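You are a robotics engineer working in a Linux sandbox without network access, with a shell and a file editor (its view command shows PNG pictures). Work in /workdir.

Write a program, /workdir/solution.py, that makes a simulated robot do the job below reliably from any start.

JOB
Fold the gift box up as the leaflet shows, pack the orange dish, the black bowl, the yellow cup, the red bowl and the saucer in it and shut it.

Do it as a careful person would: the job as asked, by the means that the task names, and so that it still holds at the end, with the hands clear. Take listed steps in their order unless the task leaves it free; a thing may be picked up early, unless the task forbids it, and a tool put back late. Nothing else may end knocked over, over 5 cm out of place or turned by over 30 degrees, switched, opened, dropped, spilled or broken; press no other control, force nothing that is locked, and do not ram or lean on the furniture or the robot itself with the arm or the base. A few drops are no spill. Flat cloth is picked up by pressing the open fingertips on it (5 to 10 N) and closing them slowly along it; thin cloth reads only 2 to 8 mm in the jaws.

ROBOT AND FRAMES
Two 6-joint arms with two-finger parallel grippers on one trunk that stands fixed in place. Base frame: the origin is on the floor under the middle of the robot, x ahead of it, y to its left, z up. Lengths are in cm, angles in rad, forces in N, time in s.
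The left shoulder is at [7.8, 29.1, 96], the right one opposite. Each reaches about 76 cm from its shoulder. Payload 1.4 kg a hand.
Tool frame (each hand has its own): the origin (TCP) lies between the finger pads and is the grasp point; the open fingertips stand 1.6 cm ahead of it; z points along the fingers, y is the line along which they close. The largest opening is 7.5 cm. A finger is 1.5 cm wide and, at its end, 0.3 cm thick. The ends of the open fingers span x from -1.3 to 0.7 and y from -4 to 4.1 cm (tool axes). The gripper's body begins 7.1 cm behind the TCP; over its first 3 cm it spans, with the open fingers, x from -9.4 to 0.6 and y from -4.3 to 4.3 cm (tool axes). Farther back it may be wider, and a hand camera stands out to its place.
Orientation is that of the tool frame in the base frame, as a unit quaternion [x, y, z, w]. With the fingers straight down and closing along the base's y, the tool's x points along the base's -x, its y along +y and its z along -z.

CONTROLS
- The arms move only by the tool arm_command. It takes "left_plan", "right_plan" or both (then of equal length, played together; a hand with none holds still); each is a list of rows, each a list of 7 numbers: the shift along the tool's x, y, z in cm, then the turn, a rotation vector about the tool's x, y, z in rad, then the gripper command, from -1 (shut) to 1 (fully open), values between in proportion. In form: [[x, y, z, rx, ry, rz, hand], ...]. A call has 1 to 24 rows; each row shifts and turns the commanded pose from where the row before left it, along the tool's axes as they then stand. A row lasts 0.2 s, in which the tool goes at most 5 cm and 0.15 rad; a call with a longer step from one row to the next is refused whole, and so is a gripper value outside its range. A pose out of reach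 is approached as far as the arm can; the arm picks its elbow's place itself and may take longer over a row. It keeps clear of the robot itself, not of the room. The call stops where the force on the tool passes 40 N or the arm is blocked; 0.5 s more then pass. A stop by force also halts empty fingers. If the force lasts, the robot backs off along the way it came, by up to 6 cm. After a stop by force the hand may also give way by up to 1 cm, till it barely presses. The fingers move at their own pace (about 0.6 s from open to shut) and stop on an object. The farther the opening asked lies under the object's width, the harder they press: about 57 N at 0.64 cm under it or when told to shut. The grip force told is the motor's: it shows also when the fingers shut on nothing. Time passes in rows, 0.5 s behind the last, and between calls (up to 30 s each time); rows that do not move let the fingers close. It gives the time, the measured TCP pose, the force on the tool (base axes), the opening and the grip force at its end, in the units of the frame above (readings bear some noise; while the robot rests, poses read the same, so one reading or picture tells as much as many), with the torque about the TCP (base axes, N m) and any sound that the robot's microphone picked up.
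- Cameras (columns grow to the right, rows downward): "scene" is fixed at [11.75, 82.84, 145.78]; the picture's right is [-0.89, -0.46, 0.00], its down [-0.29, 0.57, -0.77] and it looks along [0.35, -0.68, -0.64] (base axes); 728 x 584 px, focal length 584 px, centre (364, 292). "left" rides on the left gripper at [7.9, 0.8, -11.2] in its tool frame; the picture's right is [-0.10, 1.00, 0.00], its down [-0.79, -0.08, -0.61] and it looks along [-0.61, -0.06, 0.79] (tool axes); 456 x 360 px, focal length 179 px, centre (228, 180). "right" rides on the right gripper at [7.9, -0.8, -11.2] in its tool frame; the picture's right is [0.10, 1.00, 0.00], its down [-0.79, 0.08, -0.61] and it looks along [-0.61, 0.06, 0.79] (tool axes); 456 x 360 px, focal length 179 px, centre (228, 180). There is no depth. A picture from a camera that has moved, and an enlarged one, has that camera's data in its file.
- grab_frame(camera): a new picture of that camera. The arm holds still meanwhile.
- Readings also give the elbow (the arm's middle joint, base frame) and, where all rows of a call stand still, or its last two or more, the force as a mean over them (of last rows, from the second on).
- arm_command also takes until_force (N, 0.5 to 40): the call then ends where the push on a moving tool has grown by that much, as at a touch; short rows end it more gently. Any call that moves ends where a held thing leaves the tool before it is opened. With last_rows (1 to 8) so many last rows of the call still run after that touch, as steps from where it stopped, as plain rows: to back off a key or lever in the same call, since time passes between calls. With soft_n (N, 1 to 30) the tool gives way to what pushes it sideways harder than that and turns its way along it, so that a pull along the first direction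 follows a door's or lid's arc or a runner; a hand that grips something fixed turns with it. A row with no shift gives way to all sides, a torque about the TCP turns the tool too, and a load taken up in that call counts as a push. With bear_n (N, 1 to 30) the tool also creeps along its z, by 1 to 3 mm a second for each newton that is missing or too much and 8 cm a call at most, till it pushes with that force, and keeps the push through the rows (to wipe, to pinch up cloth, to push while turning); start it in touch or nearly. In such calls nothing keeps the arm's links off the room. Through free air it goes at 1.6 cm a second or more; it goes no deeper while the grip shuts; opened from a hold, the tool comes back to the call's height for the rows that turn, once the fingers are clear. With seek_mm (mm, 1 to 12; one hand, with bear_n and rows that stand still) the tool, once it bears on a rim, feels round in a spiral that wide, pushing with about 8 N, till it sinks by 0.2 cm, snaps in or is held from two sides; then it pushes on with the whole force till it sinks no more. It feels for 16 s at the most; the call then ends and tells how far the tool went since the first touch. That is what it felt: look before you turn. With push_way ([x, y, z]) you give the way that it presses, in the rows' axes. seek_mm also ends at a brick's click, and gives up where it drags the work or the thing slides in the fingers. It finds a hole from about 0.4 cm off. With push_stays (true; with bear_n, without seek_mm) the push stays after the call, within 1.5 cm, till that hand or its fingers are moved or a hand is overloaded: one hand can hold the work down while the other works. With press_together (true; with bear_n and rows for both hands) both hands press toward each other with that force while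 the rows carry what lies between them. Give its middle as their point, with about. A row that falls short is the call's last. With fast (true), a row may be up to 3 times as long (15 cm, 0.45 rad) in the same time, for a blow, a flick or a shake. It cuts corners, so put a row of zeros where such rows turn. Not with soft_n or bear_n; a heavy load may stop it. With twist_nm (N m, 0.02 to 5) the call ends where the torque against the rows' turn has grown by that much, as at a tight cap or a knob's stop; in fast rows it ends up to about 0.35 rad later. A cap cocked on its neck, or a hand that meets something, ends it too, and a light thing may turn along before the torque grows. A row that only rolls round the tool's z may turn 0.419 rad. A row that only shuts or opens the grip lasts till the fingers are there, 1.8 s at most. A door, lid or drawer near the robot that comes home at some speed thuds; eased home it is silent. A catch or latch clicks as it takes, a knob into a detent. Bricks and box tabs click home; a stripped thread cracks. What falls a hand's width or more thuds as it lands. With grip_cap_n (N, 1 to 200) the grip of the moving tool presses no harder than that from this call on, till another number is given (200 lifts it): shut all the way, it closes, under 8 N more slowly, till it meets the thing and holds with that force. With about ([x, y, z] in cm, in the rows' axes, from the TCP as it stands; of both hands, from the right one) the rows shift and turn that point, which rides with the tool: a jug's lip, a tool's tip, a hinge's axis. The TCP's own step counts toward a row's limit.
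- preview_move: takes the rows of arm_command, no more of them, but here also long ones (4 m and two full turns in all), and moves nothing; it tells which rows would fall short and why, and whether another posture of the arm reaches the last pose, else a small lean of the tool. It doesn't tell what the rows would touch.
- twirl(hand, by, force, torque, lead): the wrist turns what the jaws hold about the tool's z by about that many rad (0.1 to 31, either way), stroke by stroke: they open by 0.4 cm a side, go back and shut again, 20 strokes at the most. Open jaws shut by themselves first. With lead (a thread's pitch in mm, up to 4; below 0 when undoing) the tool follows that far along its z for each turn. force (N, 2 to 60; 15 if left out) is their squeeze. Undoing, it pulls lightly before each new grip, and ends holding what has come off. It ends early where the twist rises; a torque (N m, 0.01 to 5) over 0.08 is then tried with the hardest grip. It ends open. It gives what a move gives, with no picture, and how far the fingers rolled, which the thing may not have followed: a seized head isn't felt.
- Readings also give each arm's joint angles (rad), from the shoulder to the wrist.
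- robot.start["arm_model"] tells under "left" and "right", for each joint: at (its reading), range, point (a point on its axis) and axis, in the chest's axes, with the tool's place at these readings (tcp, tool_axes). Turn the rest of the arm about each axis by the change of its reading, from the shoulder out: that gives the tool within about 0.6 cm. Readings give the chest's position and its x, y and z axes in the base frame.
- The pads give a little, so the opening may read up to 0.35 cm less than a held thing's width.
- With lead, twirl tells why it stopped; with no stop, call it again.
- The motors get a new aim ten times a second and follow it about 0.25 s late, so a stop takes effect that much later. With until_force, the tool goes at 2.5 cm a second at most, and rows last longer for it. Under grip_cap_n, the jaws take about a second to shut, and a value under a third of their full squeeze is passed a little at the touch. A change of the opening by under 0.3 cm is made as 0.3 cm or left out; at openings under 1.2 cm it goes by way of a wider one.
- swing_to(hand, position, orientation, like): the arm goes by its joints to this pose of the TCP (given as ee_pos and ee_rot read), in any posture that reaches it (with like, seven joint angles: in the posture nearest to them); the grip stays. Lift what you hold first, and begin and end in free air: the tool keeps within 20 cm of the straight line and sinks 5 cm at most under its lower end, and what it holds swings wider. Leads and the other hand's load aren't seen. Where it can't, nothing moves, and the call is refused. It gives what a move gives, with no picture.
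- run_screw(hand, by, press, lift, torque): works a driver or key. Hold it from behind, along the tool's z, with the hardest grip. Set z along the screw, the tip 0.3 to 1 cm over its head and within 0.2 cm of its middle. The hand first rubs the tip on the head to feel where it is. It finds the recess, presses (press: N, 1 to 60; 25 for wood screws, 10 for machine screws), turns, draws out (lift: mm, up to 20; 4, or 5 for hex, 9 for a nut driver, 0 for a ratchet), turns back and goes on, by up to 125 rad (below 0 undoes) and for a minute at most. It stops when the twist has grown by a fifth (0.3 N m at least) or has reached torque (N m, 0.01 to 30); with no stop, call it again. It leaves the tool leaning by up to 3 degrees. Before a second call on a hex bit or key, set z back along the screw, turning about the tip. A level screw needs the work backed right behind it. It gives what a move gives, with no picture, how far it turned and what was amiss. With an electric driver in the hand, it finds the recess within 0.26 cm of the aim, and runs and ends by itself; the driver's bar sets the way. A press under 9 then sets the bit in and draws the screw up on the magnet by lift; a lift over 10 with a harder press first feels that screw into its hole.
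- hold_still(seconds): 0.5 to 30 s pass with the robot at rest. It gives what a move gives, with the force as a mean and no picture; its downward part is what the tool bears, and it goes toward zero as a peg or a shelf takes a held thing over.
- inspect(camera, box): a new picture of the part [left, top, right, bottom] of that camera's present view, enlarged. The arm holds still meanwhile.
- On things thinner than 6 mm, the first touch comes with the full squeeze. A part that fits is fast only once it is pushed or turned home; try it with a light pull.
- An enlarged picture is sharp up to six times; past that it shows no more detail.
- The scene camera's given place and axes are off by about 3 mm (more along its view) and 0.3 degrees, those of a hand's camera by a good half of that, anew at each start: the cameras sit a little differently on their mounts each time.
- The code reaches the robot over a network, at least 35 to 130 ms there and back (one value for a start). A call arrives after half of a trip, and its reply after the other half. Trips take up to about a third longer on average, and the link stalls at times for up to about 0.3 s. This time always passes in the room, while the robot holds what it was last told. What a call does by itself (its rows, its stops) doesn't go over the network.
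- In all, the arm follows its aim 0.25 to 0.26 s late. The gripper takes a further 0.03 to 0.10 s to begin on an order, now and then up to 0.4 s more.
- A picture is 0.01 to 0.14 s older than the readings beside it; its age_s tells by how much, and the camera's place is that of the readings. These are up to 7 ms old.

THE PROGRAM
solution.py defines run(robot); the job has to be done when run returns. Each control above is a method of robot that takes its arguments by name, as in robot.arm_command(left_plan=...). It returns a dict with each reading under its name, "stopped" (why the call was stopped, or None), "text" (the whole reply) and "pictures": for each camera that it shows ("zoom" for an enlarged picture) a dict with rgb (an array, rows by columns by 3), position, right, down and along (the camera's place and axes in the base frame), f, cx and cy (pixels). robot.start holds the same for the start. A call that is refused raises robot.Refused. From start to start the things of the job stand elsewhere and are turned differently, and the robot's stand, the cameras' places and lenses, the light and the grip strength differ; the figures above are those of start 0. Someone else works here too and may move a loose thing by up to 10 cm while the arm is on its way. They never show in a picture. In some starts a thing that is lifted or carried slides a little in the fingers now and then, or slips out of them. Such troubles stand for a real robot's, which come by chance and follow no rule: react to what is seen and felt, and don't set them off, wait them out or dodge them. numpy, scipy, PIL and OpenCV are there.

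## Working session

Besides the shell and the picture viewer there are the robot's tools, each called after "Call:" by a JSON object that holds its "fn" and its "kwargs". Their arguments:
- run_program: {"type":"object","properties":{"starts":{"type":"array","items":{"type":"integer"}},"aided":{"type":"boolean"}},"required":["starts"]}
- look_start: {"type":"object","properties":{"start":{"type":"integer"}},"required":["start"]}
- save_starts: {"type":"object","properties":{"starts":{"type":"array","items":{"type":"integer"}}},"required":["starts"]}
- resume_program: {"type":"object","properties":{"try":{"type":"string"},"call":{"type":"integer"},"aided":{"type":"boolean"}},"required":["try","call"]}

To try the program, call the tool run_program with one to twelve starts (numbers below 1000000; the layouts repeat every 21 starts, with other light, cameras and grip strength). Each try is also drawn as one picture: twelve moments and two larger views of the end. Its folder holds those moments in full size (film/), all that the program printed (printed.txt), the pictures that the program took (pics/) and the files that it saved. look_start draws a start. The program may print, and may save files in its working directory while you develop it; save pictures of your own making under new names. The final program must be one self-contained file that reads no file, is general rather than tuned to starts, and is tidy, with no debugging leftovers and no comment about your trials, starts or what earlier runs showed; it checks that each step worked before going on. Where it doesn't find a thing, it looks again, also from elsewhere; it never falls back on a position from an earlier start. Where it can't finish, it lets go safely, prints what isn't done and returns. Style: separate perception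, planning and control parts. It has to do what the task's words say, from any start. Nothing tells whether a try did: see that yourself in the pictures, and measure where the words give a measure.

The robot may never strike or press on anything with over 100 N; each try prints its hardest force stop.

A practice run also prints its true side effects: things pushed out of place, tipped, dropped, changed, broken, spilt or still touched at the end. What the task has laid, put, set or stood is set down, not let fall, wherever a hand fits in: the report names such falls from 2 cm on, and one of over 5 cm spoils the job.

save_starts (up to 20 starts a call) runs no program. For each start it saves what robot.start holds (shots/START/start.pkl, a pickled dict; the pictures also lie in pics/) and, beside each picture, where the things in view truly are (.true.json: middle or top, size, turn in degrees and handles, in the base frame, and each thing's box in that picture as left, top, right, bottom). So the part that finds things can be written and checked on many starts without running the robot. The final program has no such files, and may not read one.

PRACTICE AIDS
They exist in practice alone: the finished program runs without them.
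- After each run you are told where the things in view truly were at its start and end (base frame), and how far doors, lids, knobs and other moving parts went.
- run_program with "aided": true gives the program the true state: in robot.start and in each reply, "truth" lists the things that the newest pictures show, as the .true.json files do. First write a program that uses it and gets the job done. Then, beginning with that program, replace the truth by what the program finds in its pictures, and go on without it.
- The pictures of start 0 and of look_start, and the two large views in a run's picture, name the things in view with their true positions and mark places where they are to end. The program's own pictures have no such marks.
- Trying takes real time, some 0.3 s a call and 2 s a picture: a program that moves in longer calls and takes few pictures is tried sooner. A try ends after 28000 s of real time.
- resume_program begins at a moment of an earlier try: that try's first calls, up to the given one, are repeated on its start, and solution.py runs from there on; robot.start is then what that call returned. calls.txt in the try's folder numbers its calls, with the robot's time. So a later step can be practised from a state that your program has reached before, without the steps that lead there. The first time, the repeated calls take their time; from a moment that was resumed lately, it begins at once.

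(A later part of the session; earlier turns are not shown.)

```bash
cd /workdir; cp -r src src_bak10; wc src/*.py; cat src/c_see.py
```

```text
    86    274   1885 src/a_head.py
   382   2367  17398 src/b_models.py
   537   3383  27665 src/c_see.py
   154    957   8507 src/c_see2.py
   910   4883  37960 src/d_plan.py
   391   2452  21219 src/d_plan2.py
   232   1120  10789 src/e_control.py
   742   3684  36966 src/f_job.py
  3434  19120 162389 total

# ======================================================================================
# Perception: the box, and the errors of arms and cameras
# ======================================================================================

def rim_samples(spacing=0.6):
    """Points on the panels' rims: panel, place, outward normal, and the crease they lie on."""
    rows = []
    loops = [(name, panel.outline, 1) for name, panel in PANELS.items()]
    loops += [("floor", np.array(slot), -1) for slot in SLOTS]
    for name, outline, sense in loops:
        for a, b in zip(outline, np.roll(outline, -1, 0)):
            length = np.linalg.norm(b - a)
            count = int(length / spacing)
            normal = vec(b[1] - a[1], a[0] - b[0]) / length
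            if inside(outline, ((a + b) / 2 + 0.02 * normal)[None])[0] == (sense > 0):
                normal = -normal
            for i in range(count):
                point = a + (b - a) * (i + 0.5) / count
                beyond = (point + 0.05 * normal)[None]
                crease = 0
                for other, panel in PANELS.items():
                    if other != name and sense > 0 and inside(panel.outline, beyond)[0]:
                        crease = max(NAMES.index(other), NAMES.index(name))
                rows.append((NAMES.index(name), *point, 0, *normal, 0, crease))
    rows = np.array(rows)
    return rows[:, 0].astype(int), rows[:, 1:4], rows[:, 4:7], rows[:, 7].astype(int)


RIM_PANEL, RIM_POINT, RIM_NORMAL, RIM_CREASE = rim_samples()


def carried_by(name):
    """Indices of a panel and of all that hang on it."""
    group = [name]
    for other, panel in PANELS.items():
        if panel.parent in group:
            group.append(other)
    return [NAMES.index(n) for n in group]


CARRIED = {name: np.isin(np.arange(len(NAMES)), carried_by(name)) for name in NAMES}
CARD_CHROMA = vec(0.27, -0.38)      # log(R / G) and log(B / G) of brown card in white light


class View:
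    """A picture with its camera, whose pose is corrected by a small twist about a pivot."""

    def __init__(self, picture, pivot, twist_per_state):
        self.rgb = np.asarray(picture["rgb"])
        self.log = np.log(cv2.GaussianBlur(self.rgb.astype(np.float32), (0, 0), 0.7) + 6)
        self.given_at = np.array(picture["position"], float)
        self.given_rot = axes(picture["along"], picture["right"])
        self.f = float(picture["f"])
        self.centre = vec(picture["cx"], picture["cy"]) - 0.5
        self.pivot = pivot
        self.twist_per_state = twist_per_state
        self.hidden = np.zeros(self.rgb.shape[:2], np.uint8)
        self.card = CARD_CHROMA

    def correct(self, state):
        twist = self.twist_per_state @ state
        spin = turn(twist[3:])
        self.rot = spin @ self.given_rot
        self.moved_pivot = self.pivot + twist[:3]
        self.at = self.moved_pivot + spin @ (self.given_at - self.pivot)

    def project(self, points):
        """Pixels and depths of points."""
        local = (np.asarray(points, float) - self.at) @ self.rot
        depth = local[..., 2]
        return self.centre + self.f * local[..., :2] / np.maximum(depth, 0.5)[..., None], depth

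    def scale(self, box):
        """Pixels to the centimetre at the box."""
        return self.f / np.linalg.norm(self.at - box.point(UP))

    def on_level(self, pixels, height):
        """Where the rays of pixels meet a level plane."""
        flat = (np.asarray(pixels, float) - self.centre) / self.f
        rays = np.concatenate([flat, np.ones_like(flat[..., :1])], -1) @ self.rot.T
        return self.at + rays * ((height - self.at[2]) / np.minimum(rays[..., 2:], -1e-3))

    def hide(self, hull, grow):
        """Marks what a convex body covers."""
        pixels, depth = self.project(hull)
        if depth.min() > 1.0:
            outline = cv2.convexHull(np.clip(pixels, -5000, 5000).astype(np.int32))
            cv2.fillConvexPoly(self.hidden, outline, 1)
            cv2.polylines(self.hidden, [outline], True, 1, max(1, int(2 * grow * self.f / depth.mean())))

    def shows(self, points, border=3):
        pixels, depth = self.project(points)
        height, width = self.hidden.shape
        column, row = np.round(pixels).astype(int).T
        within = ((depth > 3) & (column >= border) & (column < width - border)
                  & (row >= border) & (row < height - border))
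        return within & (self.hidden[row.clip(0, height - 1), column.clip(0, width - 1)] == 0)

    def sample(self, image, pixels):
        pixels = pixels.astype(np.float32)
        return cv2.remap(image, pixels[..., 0], pixels[..., 1], cv2.INTER_LINEAR,
                         borderMode=cv2.BORDER_REPLICATE)


def chroma(log):
    return np.stack([log[..., 0] - log[..., 1], log[..., 2] - log[..., 1]], -1)


def card_likeness(log, card):
    off = chroma(log) - card
    along = off @ unit(card)
    across = off @ unit((card[1], -card[0]))
    return np.exp(-0.5 * ((along / 0.2) ** 2 + (across / 0.09) ** 2))


def rough_card_likeness(log):
    """The same for card under any light."""
    off = chroma(log) - CARD_CHROMA
    along, across = off @ unit(CARD_CHROMA), off @ unit((CARD_CHROMA[1], -CARD_CHROMA[0]))
    return np.exp(-0.5 * ((along / 0.2) ** 2 + (across / 0.11) ** 2))


def visible_rims(box, view, wanted=None):
    """The rim points on the faces that the camera sees: index, place and normal in the picture."""
    frames = box.frames()
    rots = np.array([frames[n][0] for n in NAMES])
    shifts = np.array([frames[n][1] for n in NAMES])
    folded = np.array([True] + [abs(box.angles[n]) > 0.6 for n in NAMES[1:]])
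    keep = folded[RIM_CREASE] if wanted is None else folded[RIM_CREASE] & wanted[RIM_PANEL]
    index = np.flatnonzero(keep)
    rot = rots[RIM_PANEL[index]]
    points = np.einsum("nij,nj->ni", rot, RIM_POINT[index]) + shifts[RIM_PANEL[index]]
    normals = np.einsum("nij,nj->ni", rot, RIM_NORMAL[index])
    sight = view.at - points
    facing = np.einsum("ni,ni->n", sight, rot[:, :, 2]) / np.linalg.norm(sight, axis=1)
    points = points + np.sign(facing)[:, None] * rot[:, :, 2] * CARD / 2
    concave = (RIM_CREASE[index] > 0) & (facing > 0)
    points = points - concave[:, None] * normals * CARD / 2
    good = view.shows(points) & (np.abs(facing) > 0.1)
    for k, name in enumerate(NAMES):
        eye = (view.at - shifts[k]) @ rots[k]
        spot = (points - 0.1 * normals - shifts[k]) @ rots[k]
        behind = good & (spot[:, 2] * np.sign(eye[2]) < -0.05) & (RIM_PANEL[index] != k)
        if behind.any():
            part = (spot[behind, 2] / (spot[behind, 2] - eye[2]))[:, None]
            good[behind] = ~inside(PANELS[name].outline, (spot[behind] * (1 - part) + eye * part)[:, :2])
    index, points, normals, rot = index[good], points[good], normals[good], rot[good]
    pixels = view.project(points)[0]
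    along = view.project(points + 0.1 * np.cross(rot[:, :, 2], normals))[0] - pixels
    across = np.stack([along[:, 1], -along[:, 0]], 1) / (np.linalg.norm(along, axis=1)[:, None] + 1e-9)
    outward = view.project(points + 0.1 * normals)[0] - pixels
    across *= np.sign(np.einsum("ni,ni->n", across, outward))[:, None]
    return index, points, pixels, across


def edge_strength(view, pixels, across, reach):
    """How much each place on the normals looks like the end of a card face, within +-reach px."""
    steps = np.arange(-reach - 3, reach + 4)
    line = pixels[:, None] + steps[None, :, None] * across[:, None]
    along = np.stack([across[:, 1], -across[:, 0]], 1)[:, None]
    log = sum(view.sample(view.log, line + k * along) for k in (-1.5, 0, 1.5)) / 3
    step = log[:, 4:-2] - log[:, 2:-4]
    contrast = np.abs(step.mean(2)) + np.linalg.norm(chroma(step), axis=2)
    strength = card_likeness(log[:, :-6], view.card) * contrast / (contrast + 0.25)
    return strength * (view.sample(view.hidden, line[:, 3:-3]) == 0)


def learn_card_colour(box, view):
    """Takes the card's colour in this picture from where the box should be."""
    _, _, pixels, across = visible_rims(box, view)
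    if len(pixels) > 10:
        log = view.sample(view.log, pixels[:, None] - across[:, None] * vec(4, 9, 15)[:, None])
        log = log.reshape(-1, 3)
        colours = chroma(log)[np.linalg.norm(chroma(log) - CARD_CHROMA, axis=1) < 0.28]
        if len(colours) > 20:
            view.card = np.median(colours, 0)


def match_rims(box, view, reach, wanted=None):
    """Pairs rim points with edges in the picture: index, point, normal, miss (px) and weight."""
    index, points, pixels, across = visible_rims(box, view, wanted)
    if len(index) == 0:
        return index, points, across, np.zeros(0), np.zeros(0)
    strength = edge_strength(view, pixels, across, reach + 1)
    middle = strength[:, 1:-1]
    peaks = middle * (middle >= strength[:, :-2]) * (middle >= strength[:, 2:])
    offsets = np.arange(-reach, reach + 1)
    best = (peaks * np.exp(-0.5 * (offsets / reach) ** 2)).argmax(1)
    rows = np.arange(len(index))
    low, top, high = (strength[rows, best + k] for k in range(3))
    miss = offsets[best] + np.clip(0.5 * (high - low) / (2 * top - low - high + 1e-6), -0.5, 0.5)
    weight = np.clip((peaks[rows, best] - 0.12) / 0.3, 0, 1) * np.where(RIM_CREASE[index] > 0, 0.3, 1)
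    return index, points, across, miss, weight


def rim_support(box, view, wanted, slack):
    """Evidence for a state of the box: rim points within a slack of edges count for it, the others against."""
    index, _, pixels, across = visible_rims(box, view, wanted)
    if len(index) == 0:
        return 0.0
    reach = int(np.clip(round(slack * view.scale(box)), 1, 8))
    strength = edge_strength(view, pixels, across, reach).max(1)
    return float(((np.minimum(strength, 0.6) - 0.2) * np.where(RIM_CREASE[index], 0.3, 1)).sum())


def card_or_table(view):
    """For each pixel 1 where it shows card, -1 where it shows the green table, and else 0."""
    table = chroma(view.log)[..., 0] < view.card[0] - 0.33
    return ((card_likeness(view.log, view.card) > 0.4).astype(np.float32) - table) * (view.hidden == 0)


def silhouette(box, view):
    mask = np.zeros(view.hidden.shape, np.uint8)
    for name, (rot, shift) in box.frames().items():
        cv2.fillPoly(mask, [view.project(PANELS[name].outline @ rot[:, :2].T + shift)[0].round().astype(np.int32)], 1)
    return mask


def misfit_area(box, view):
    """The square centimetres of card seen clearly beside the box's silhouette, and of table seen within it."""
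    mask, kinds, scale = silhouette(box, view), card_or_table(view), view.scale(box)
    beside, within = (cv2.distanceTransform(part, cv2.DIST_L2, 3) / scale for part in (1 - mask, mask))
    return (((kinds > 0) & (beside > 0.4) & (beside < 3)).sum() + ((kinds < 0) & (within > 0.4)).sum()) / scale ** 2


def silhouette_points(box, view):
    """Points that should look like card (+1), and points of the table round it that shouldn't (-1)."""
    card = card_points(box)[::4]
    grid = np.array(list(itertools.product(np.arange(-19, 19.1, 1.5), np.arange(-25, 40, 1.5), [0])))
    table = grid @ box.rot.T + box.point((0, 0, 0))
    table = table[cKDTree(card[:, :2]).query(table[:, :2])[0] < 5]
    free = np.ones(len(table), bool)
    for name, (rot, shift) in box.frames().items():
        eye, spot = (view.at - shift) @ rot, (table - shift) @ rot
        part = (spot[:, 2] / (spot[:, 2] - eye[2]))[:, None]
        free &= ~inside(PANELS[name].outline, (spot * (1 - part) + eye * part)[:, :2])
    return np.vstack([card, table[free]]), np.repeat([1.0, -1.0], [len(card), free.sum()])


def silhouette_scores(box, view, points, signs, likeness, changes):
    """How well the card's silhouette fits, for many twists of the camera with shifts of the box."""
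    spins = Rotation.from_rotvec(changes[:, 3:6]).as_matrix()
    yaws = Rotation.from_rotvec(changes[:, 8:9] * UP).as_matrix()
    middle = box.point((0, 0, 0))
    centres = middle + changes[:, 6:9] * vec(1, 1, 0) - view.moved_pivot - changes[:, :3]
    moved = ((points - middle) @ yaws.swapaxes(1, 2) + centres[:, None]) @ spins + view.moved_pivot
    pixels, depth = view.project(moved)
    values = cv2.remap(likeness, *pixels.astype(np.float32).transpose(2, 0, 1), cv2.INTER_NEAREST) * (depth > 3)
    return (values * signs + 0.5 * (values == 0)).sum(1)


class Fit:
    """An estimate from one picture, with its distance from the prior and the rim points that bear it out."""

    def __init__(self, mean, cov, surprise, index, found):
        self.mean, self.cov, self.surprise, self.index, self.found = mean, cov, surprise, index, found

    def judge(self, box, view, suspects):
        """Rates the fit, and tells which panels are astray in it and which it shows clearly."""
        cut, misfit = RIM_CREASE[self.index] == 0, misfit_area(box, view)
        visible, matched, borne = (np.bincount(RIM_PANEL[self.index[part]], minlength=len(NAMES))
                                   for part in (cut, cut & self.found, self.found))
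        self.matched, self.share, self.misfit = matched.sum(), matched.sum() / (visible.sum() + 3), misfit
        self.merit = 3 * matched.sum() - 2 * visible.sum() - self.surprise - 2 * misfit
        self.astray = [name for name in NAMES[1:] if name in suspects and misfit > 8
                       or matched[CARRIED[name]].sum() < 0.55 * visible[CARRIED[name]].sum() - 3]
        in_view = view.shows(card_points(box))
        self.seen = {name for name, part in CARRIED.items() if name not in self.astray
                     and borne[part].sum() >= 8 and in_view[part[CARD_PANEL]].mean() > 0.33}


class Belief:
    """Joint estimate, with covariance, of the box and of the errors of arms and scene camera.

    An arm's part holds joint offsets (6), a shift (3), sag under its own weight (3), give under
    load (6) and a local remainder (6) that fades as the arm moves on.
    """

    ARM = {"left": slice(0, 24), "right": slice(24, 48)}
    SCENE = slice(48, 54)
    INDEX = {name: 54 + i for i, name in enumerate(["x", "y", "yaw"] + NAMES[1:])}
    LOCAL_SPREAD = np.repeat([0.13, 0.004], 3)

    def __init__(self):
        arm = np.concatenate([[0.01] * 3, [0.05] * 3, [1.0] * 3, [0.02] * 3, [0.06] * 6, self.LOCAL_SPREAD])
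        spread = np.concatenate([arm, arm, [0.35] * 3, [0.005] * 3, [9, 10, 0.35], [0.003] * 14])
        self.mean = np.zeros(len(spread))
        self.mean[self.INDEX["x"]] = 43.0       # the box is first looked for in front of the robot
        self.cov = np.diag(spread ** 2)
        self.locked, self.contents = False, {}
        self.unseen = set()                     # creases that have changed since a picture showed them
        self.guesses = []                       # shapes that they may have made, with the spreads of their angles
        self.rumours = []                       # unexpected shapes that single pictures have shown, with the cameras' places
        for part in self.ARM.values():
            self.mean[part][12:18] = 0.1
            self.tie_shift_to_offsets(part)

    def tie_shift_to_offsets(self, part):
        """The readings place a downward tool to about a centimetre, whatever its turn's error."""
        hand = "left" if part.start == 0 else "right"
        q = inverse(hand, vec(40, 15 * HANDS[hand], TABLE + 8), np.diag([-1.0, 1, -1]))
        rows = self.arm_twist(hand, q, np.zeros(6))[:3]
        gain = self.cov @ rows.T @ np.linalg.inv(rows @ self.cov @ rows.T + 0.7 ** 2 * np.eye(3))
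        self.cov = self.cov - gain @ rows @ self.cov

    def arm_twist(self, hand, q, strain):
        """The matrix that gives, from the state, the twist of the true tool from the read one."""
        tcp, rot, (shoulder, elbow, pitch, wrist) = arm_chain(hand, q)
        jac = jacobian(hand, q, tcp)
        out = rz(-HANDS[hand] * q[0])[:, 0]
        levers = vec((pitch + 0.5 * elbow - 1.5 * shoulder) @ out / 50 - 1, (pitch - elbow) @ out / 25 - 1,
                     (wrist + 3 * rot[:, 2] - pitch) @ out / 10)
        matrix = np.zeros((6, len(self.mean)))
        matrix[:, self.ARM[hand]] = np.hstack([jac, np.eye(6, 3), jac[:, 1:4] * levers, -jac * strain, np.eye(6)])
        return matrix

    def arm_moved(self, hand, joint_change):
        local = np.arange(self.ARM[hand].stop - 6, self.ARM[hand].stop)
        keep = math.exp(-np.linalg.norm(joint_change * vec(2, 2, 2, 1, 1, 0.5)) / 1.0)
        self.mean[local] *= keep
        self.cov[local] *= keep
        self.cov[:, local] *= keep
        self.cov[local, local] += (1 - keep ** 2) * self.LOCAL_SPREAD ** 2

    @property
    def box(self):
        value = {name: float(self.mean[i]) for name, i in self.INDEX.items()}
        return Box(value.pop("x"), value.pop("y"), value.pop("yaw"), value, self.locked, self.contents)

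    def spread(self, name):
        index = [self.INDEX[crease] for crease in creases_of(name)]
        return math.sqrt(self.cov[np.ix_(index, index)].sum())

    def unsure(self):
        return [name for name in NAMES[1:] if name != "wall top" and self.spread(name) > 0.06]

    def expect(self, name, value, spread):
        """Starts a quantity anew from a guess."""
        i = self.INDEX[name]
        self.mean[i], self.cov[i], self.cov[:, i] = value, 0, 0
        self.cov[i, i] = spread ** 2

    def expect_angles(self, box, spreads):
        for name, spread in spreads.items():
            self.expect(name, box.angles[name], spread)

    def loosen(self, name, spread):
        self.cov[self.INDEX[name], self.INDEX[name]] += spread ** 2

    def loosen_place(self, shift):
        for name, spread in (("x", shift), ("y", shift), ("yaw", shift / 12)):
            self.loosen(name, spread)

    def slid(self, place):
        """The box has been taken to about a place."""
        for name, value, spread in zip(("x", "y", "yaw"), place, (1.0, 1.0, 0.08)):
            self.expect(name, value, spread)

    def lock(self):
        """The tabs have clicked, which squares the front wall and the sides, but may leave the inner wall a little high."""
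        self.locked = True
        for name in ("front wall", "near side", "far side", "near front ear", "far front ear"):
            self.expect(name, 89.5 * DEG, 1.5 * DEG)
        self.expect("wall top", 81 * DEG, 0.5 * DEG)
        self.expect("inner wall", 98 * DEG, 0.5 * DEG)

    def search(self, view, seed=0):
        """Moves the estimate to where the card's silhouette fits the picture, however far that is."""
        view.correct(self.mean)
        box, generator = self.box, np.random.default_rng(seed)
        points, signs = silhouette_points(box, view)
        likeness = np.tanh(2 * np.log(rough_card_likeness(view.log) / 0.25 + 1e-3)) * (view.hidden == 0)
        rows = np.vstack([view.twist_per_state, np.eye(len(self.mean))[[self.INDEX[k] for k in ("x", "y", "yaw")]]])
        prior = rows @ self.cov @ rows.T + 1e-10 * np.eye(9)
        root, mean, cov = np.linalg.cholesky(prior), np.zeros(9), 2.5 * np.eye(9)
        for count in (1200, 500, 400, 300, 300, 300, 300):
            draws = generator.multivariate_normal(mean, cov, count)
            scores = silhouette_scores(box, view, points, signs, likeness.astype(np.float32), draws @ root.T)
            best = draws[np.argsort(dot(draws, draws) - scores)[:35]]
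            mean, cov = best.mean(0), 1.2 * np.cov(best.T) + 0.1 * cov
        self.mean = self.mean + self.cov @ rows.T @ np.linalg.solve(prior, root @ mean)

    def rim_rows(self, box, view, span, wanted):
        """Linearised equations from a view, the visible rim points and which of them lie on edges."""
        reach = int(np.clip(span * view.scale(box), 2, 40))
        index, points, across, miss, weight = match_rims(box, view, reach, wanted)
        pixels, depth = view.project(points)
        lateral = dot(across, pixels - view.centre)
        grad = np.column_stack([view.f * across, -lateral]) / depth[:, None] @ view.rot.T
        rows = np.hstack([-grad, np.cross(grad, points - view.moved_pivot)]) @ view.twist_per_state
        rows[:, self.INDEX["x"]], rows[:, self.INDEX["y"]] = grad[:, 0], grad[:, 1]
        rows[:, self.INDEX["yaw"]] = np.cross(points - box.point(UP), grad)[:, 2]
        frames = box.frames()
        for name in NAMES[1:]:
            rot, shift = frames[name]
            moment = np.cross(points - rot @ PANELS[name].hinge - shift, grad) @ (rot @ PANELS[name].axis)
            rows[:, self.INDEX[name]] = moment * CARRIED[name][RIM_PANEL[index]]
        noise = np.hypot(0.5, 0.06 * view.f / depth)
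        found = (weight > np.where(RIM_CREASE[index], 0.15, 0.3)) & (np.abs(miss) < 2.5 * noise)
        return rows / noise[:, None], miss / noise, weight, np.maximum(1, 0.3 * reach / noise), index, found

    def fit(self, view, prior, span, wanted=None):
        """Draws the model onto the edges that lie within span cm of it."""
        precision = np.linalg.inv(self.cov)
        spans = [span]
        while spans[-1] > 0.26:
            spans.append(max(0.25, spans[-1] * 0.75))
        for span in [spans[0]] + spans + [0.25]:
            view.correct(self.mean)
            rows, miss, weight, width, index, found = self.rim_rows(self.box, view, span, wanted)
            step = np.zeros(len(prior))
            for _ in range(3):
                trust = 0.25 * weight * np.minimum(width, 3) / (width ** 2 + (miss - rows @ step) ** 2)
                normal = (rows.T * trust) @ rows + precision
                step = np.linalg.solve(normal, (rows.T * trust) @ miss + precision @ (prior - self.mean))
            self.mean = self.mean + step
        view.correct(self.mean)
        cov = np.linalg.inv(normal)
        return Fit(self.mean, (cov + cov.T) / 2, (self.mean - prior) @ precision @ (self.mean - prior), index, found)

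    def scan(self, view, names, known):
        """Tries the angles of one crease, or of two in a row, and takes the best supported."""
        box, kinds, gap = self.box, card_or_table(view), 0.25 * len(names)
        grids = [np.arange(-0.1, 1.65 if name == "front wall" else 2.2,
                           gap / max(4.0, PANELS[name].length * {"back wall": 3, "front wall": 1.7}.get(name, 1)))
                 for name in names]
        shapes = [box.copy(**dict(zip(names, angles))) for angles in itertools.product(*grids)]
        scores = np.array([0.5 * cv2.sumElems(kinds * silhouette(shape, view))[0] / view.scale(box) ** 2
                           - sum(2 * math.log1p(((shape.angles[name] - box.angles[name]) / self.spread(name)) ** 2 / 4)
                                 for name in names) for shape in shapes])
        best = max(np.argsort(-scores)[:130],
                   key=lambda k: scores[k] + rim_support(shapes[k], view, CARRIED[names[0]] & known, 0.6 * gap))
        for name in names:
            self.mean[self.INDEX[name]] = shapes[best].angles[name]

    def attempt(self, view, prior, span, tried):
        """Fits the panels whose angles are known, then finds the others, unless that fit has been tried before."""
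        unsure = self.unsure()

        def known():
            return ~np.any([CARRIED[name] for name in unsure] + [np.zeros(len(NAMES), bool)], 0)

        view.correct(self.mean)
        learn_card_colour(self.box, view)
        fit = self.fit(view, prior, span, known())
        marks = view.project(card_points(self.box)[CARD_PANEL == 0])[0]
        if any(np.abs(marks - other).mean() < 0.1 * view.scale(self.box) for other in tried):
            return None
        tried.append(marks)
        if unsure:
            while unsure:
                names = [unsure.pop(0)]
                if names == ["front wall"] and "inner wall" in unsure:
                    names.append(unsure.pop(unsure.index("inner wall")))
                self.scan(view, names, known())
            fit = self.fit(view, prior, 0.5)
        fit.judge(self.box, view, self.unseen)
        return fit

    def best_fit(self, view):
        """The best of some fits from several beginnings; the belief is left as it was."""
        prior, fits, tried = self.mean, [], []
        for seed, span in enumerate((0.8, 0.8, 1.3, 0.5)):
            self.mean = prior.copy()
            if seed:
                self.search(view, seed)
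            if fit := self.attempt(view, prior, span, tried):
                fits.append(fit)
                if fit.share > 0.88 and fit.surprise < 25 and (seed or fit.matched > 120):
                    break
        self.mean = prior
        return max(fits, key=lambda fit: fit.merit)

    def guessing(self, box, spreads):
        """A copy of the belief in which some creases start anew from those of a box."""
        other = copy.deepcopy(self)
        other.expect_angles(box, spreads)
        return other

    def doubting(self, astray):
        """A copy of the belief in which the creases that could have led some panels astray are all but unknown."""
        other = copy.deepcopy(self)
        for name in astray:
            if name not in FRONT + LID and PANELS[name].parent in astray:
                continue
            for crease in chain_of(name):
                if not (self.locked and crease in FRONT):
                    other.expect(crease, *((25 * DEG, 15 * DEG) if crease == "wall top" else (self.box.angles[crease], 40 * DEG)))
        return other

    def changed(self, names, guesses):
        """Some creases have changed, perhaps to one of some guesses."""
        self.unseen, self.guesses, self.rumours = set(names), guesses, []
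        if guesses:
            self.expect_angles(*guesses[0])

    def open_guesses(self):
        return self.guesses if self.unseen else []

    def credits(self, fit, prior, view):
        """A crease that no hand has touched is taken to have turned far only once pictures from two places show that."""
        touched = self.unseen | set(prior.unsure())
        turned = [self.INDEX[name] for name in NAMES[1:]
                  if not touched & set(chain_of(name)) and abs(fit.mean - prior.mean)[self.INDEX[name]] > 15 * DEG]
        if not turned or any(np.abs(fit.mean - mean)[turned].max() < 12 * DEG and np.linalg.norm(view.given_at - place) > 10
                             for mean, place in self.rumours):
            return True
        self.rumours.append((fit.mean, view.given_at))
        return False

    def update(self, view, least_share=0.7):
        """Takes in a picture, under the best of the open guesses; where it doesn't show the box, nothing changes."""
        priors = [self.guessing(*guess) for guess in self.open_guesses()] or [self]
        fit, prior = max(((prior.best_fit(view), prior) for prior in priors), key=lambda pair: pair[0].merit)
        if fit.astray and fit.matched >= 30:
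            other = prior.doubting(fit.astray).best_fit(view)
            if (other.merit > fit.merit + 20 and other.matched - other.misfit > fit.matched - fit.misfit + 10
                    and self.credits(other, prior, view)):
                fit = other
        good = fit.matched >= 30 and fit.share >= least_share and fit.surprise < 80
        self.last_fit = fit
        if good:
            self.mean, self.cov = fit.mean, fit.cov
            self.unseen -= fit.seen
        view.correct(self.mean)
        return good

    def find_again(self, view):
        """Takes in a picture that shows the box clearly, though some way from where it was believed to be."""
        before = self.mean.copy(), self.cov.copy()
        self.loosen_place(5.0)
        if self.update(view, 0.8) and self.last_fit.matched >= 70:
            return True
        self.mean, self.cov = before
        view.correct(self.mean)
        return False
```

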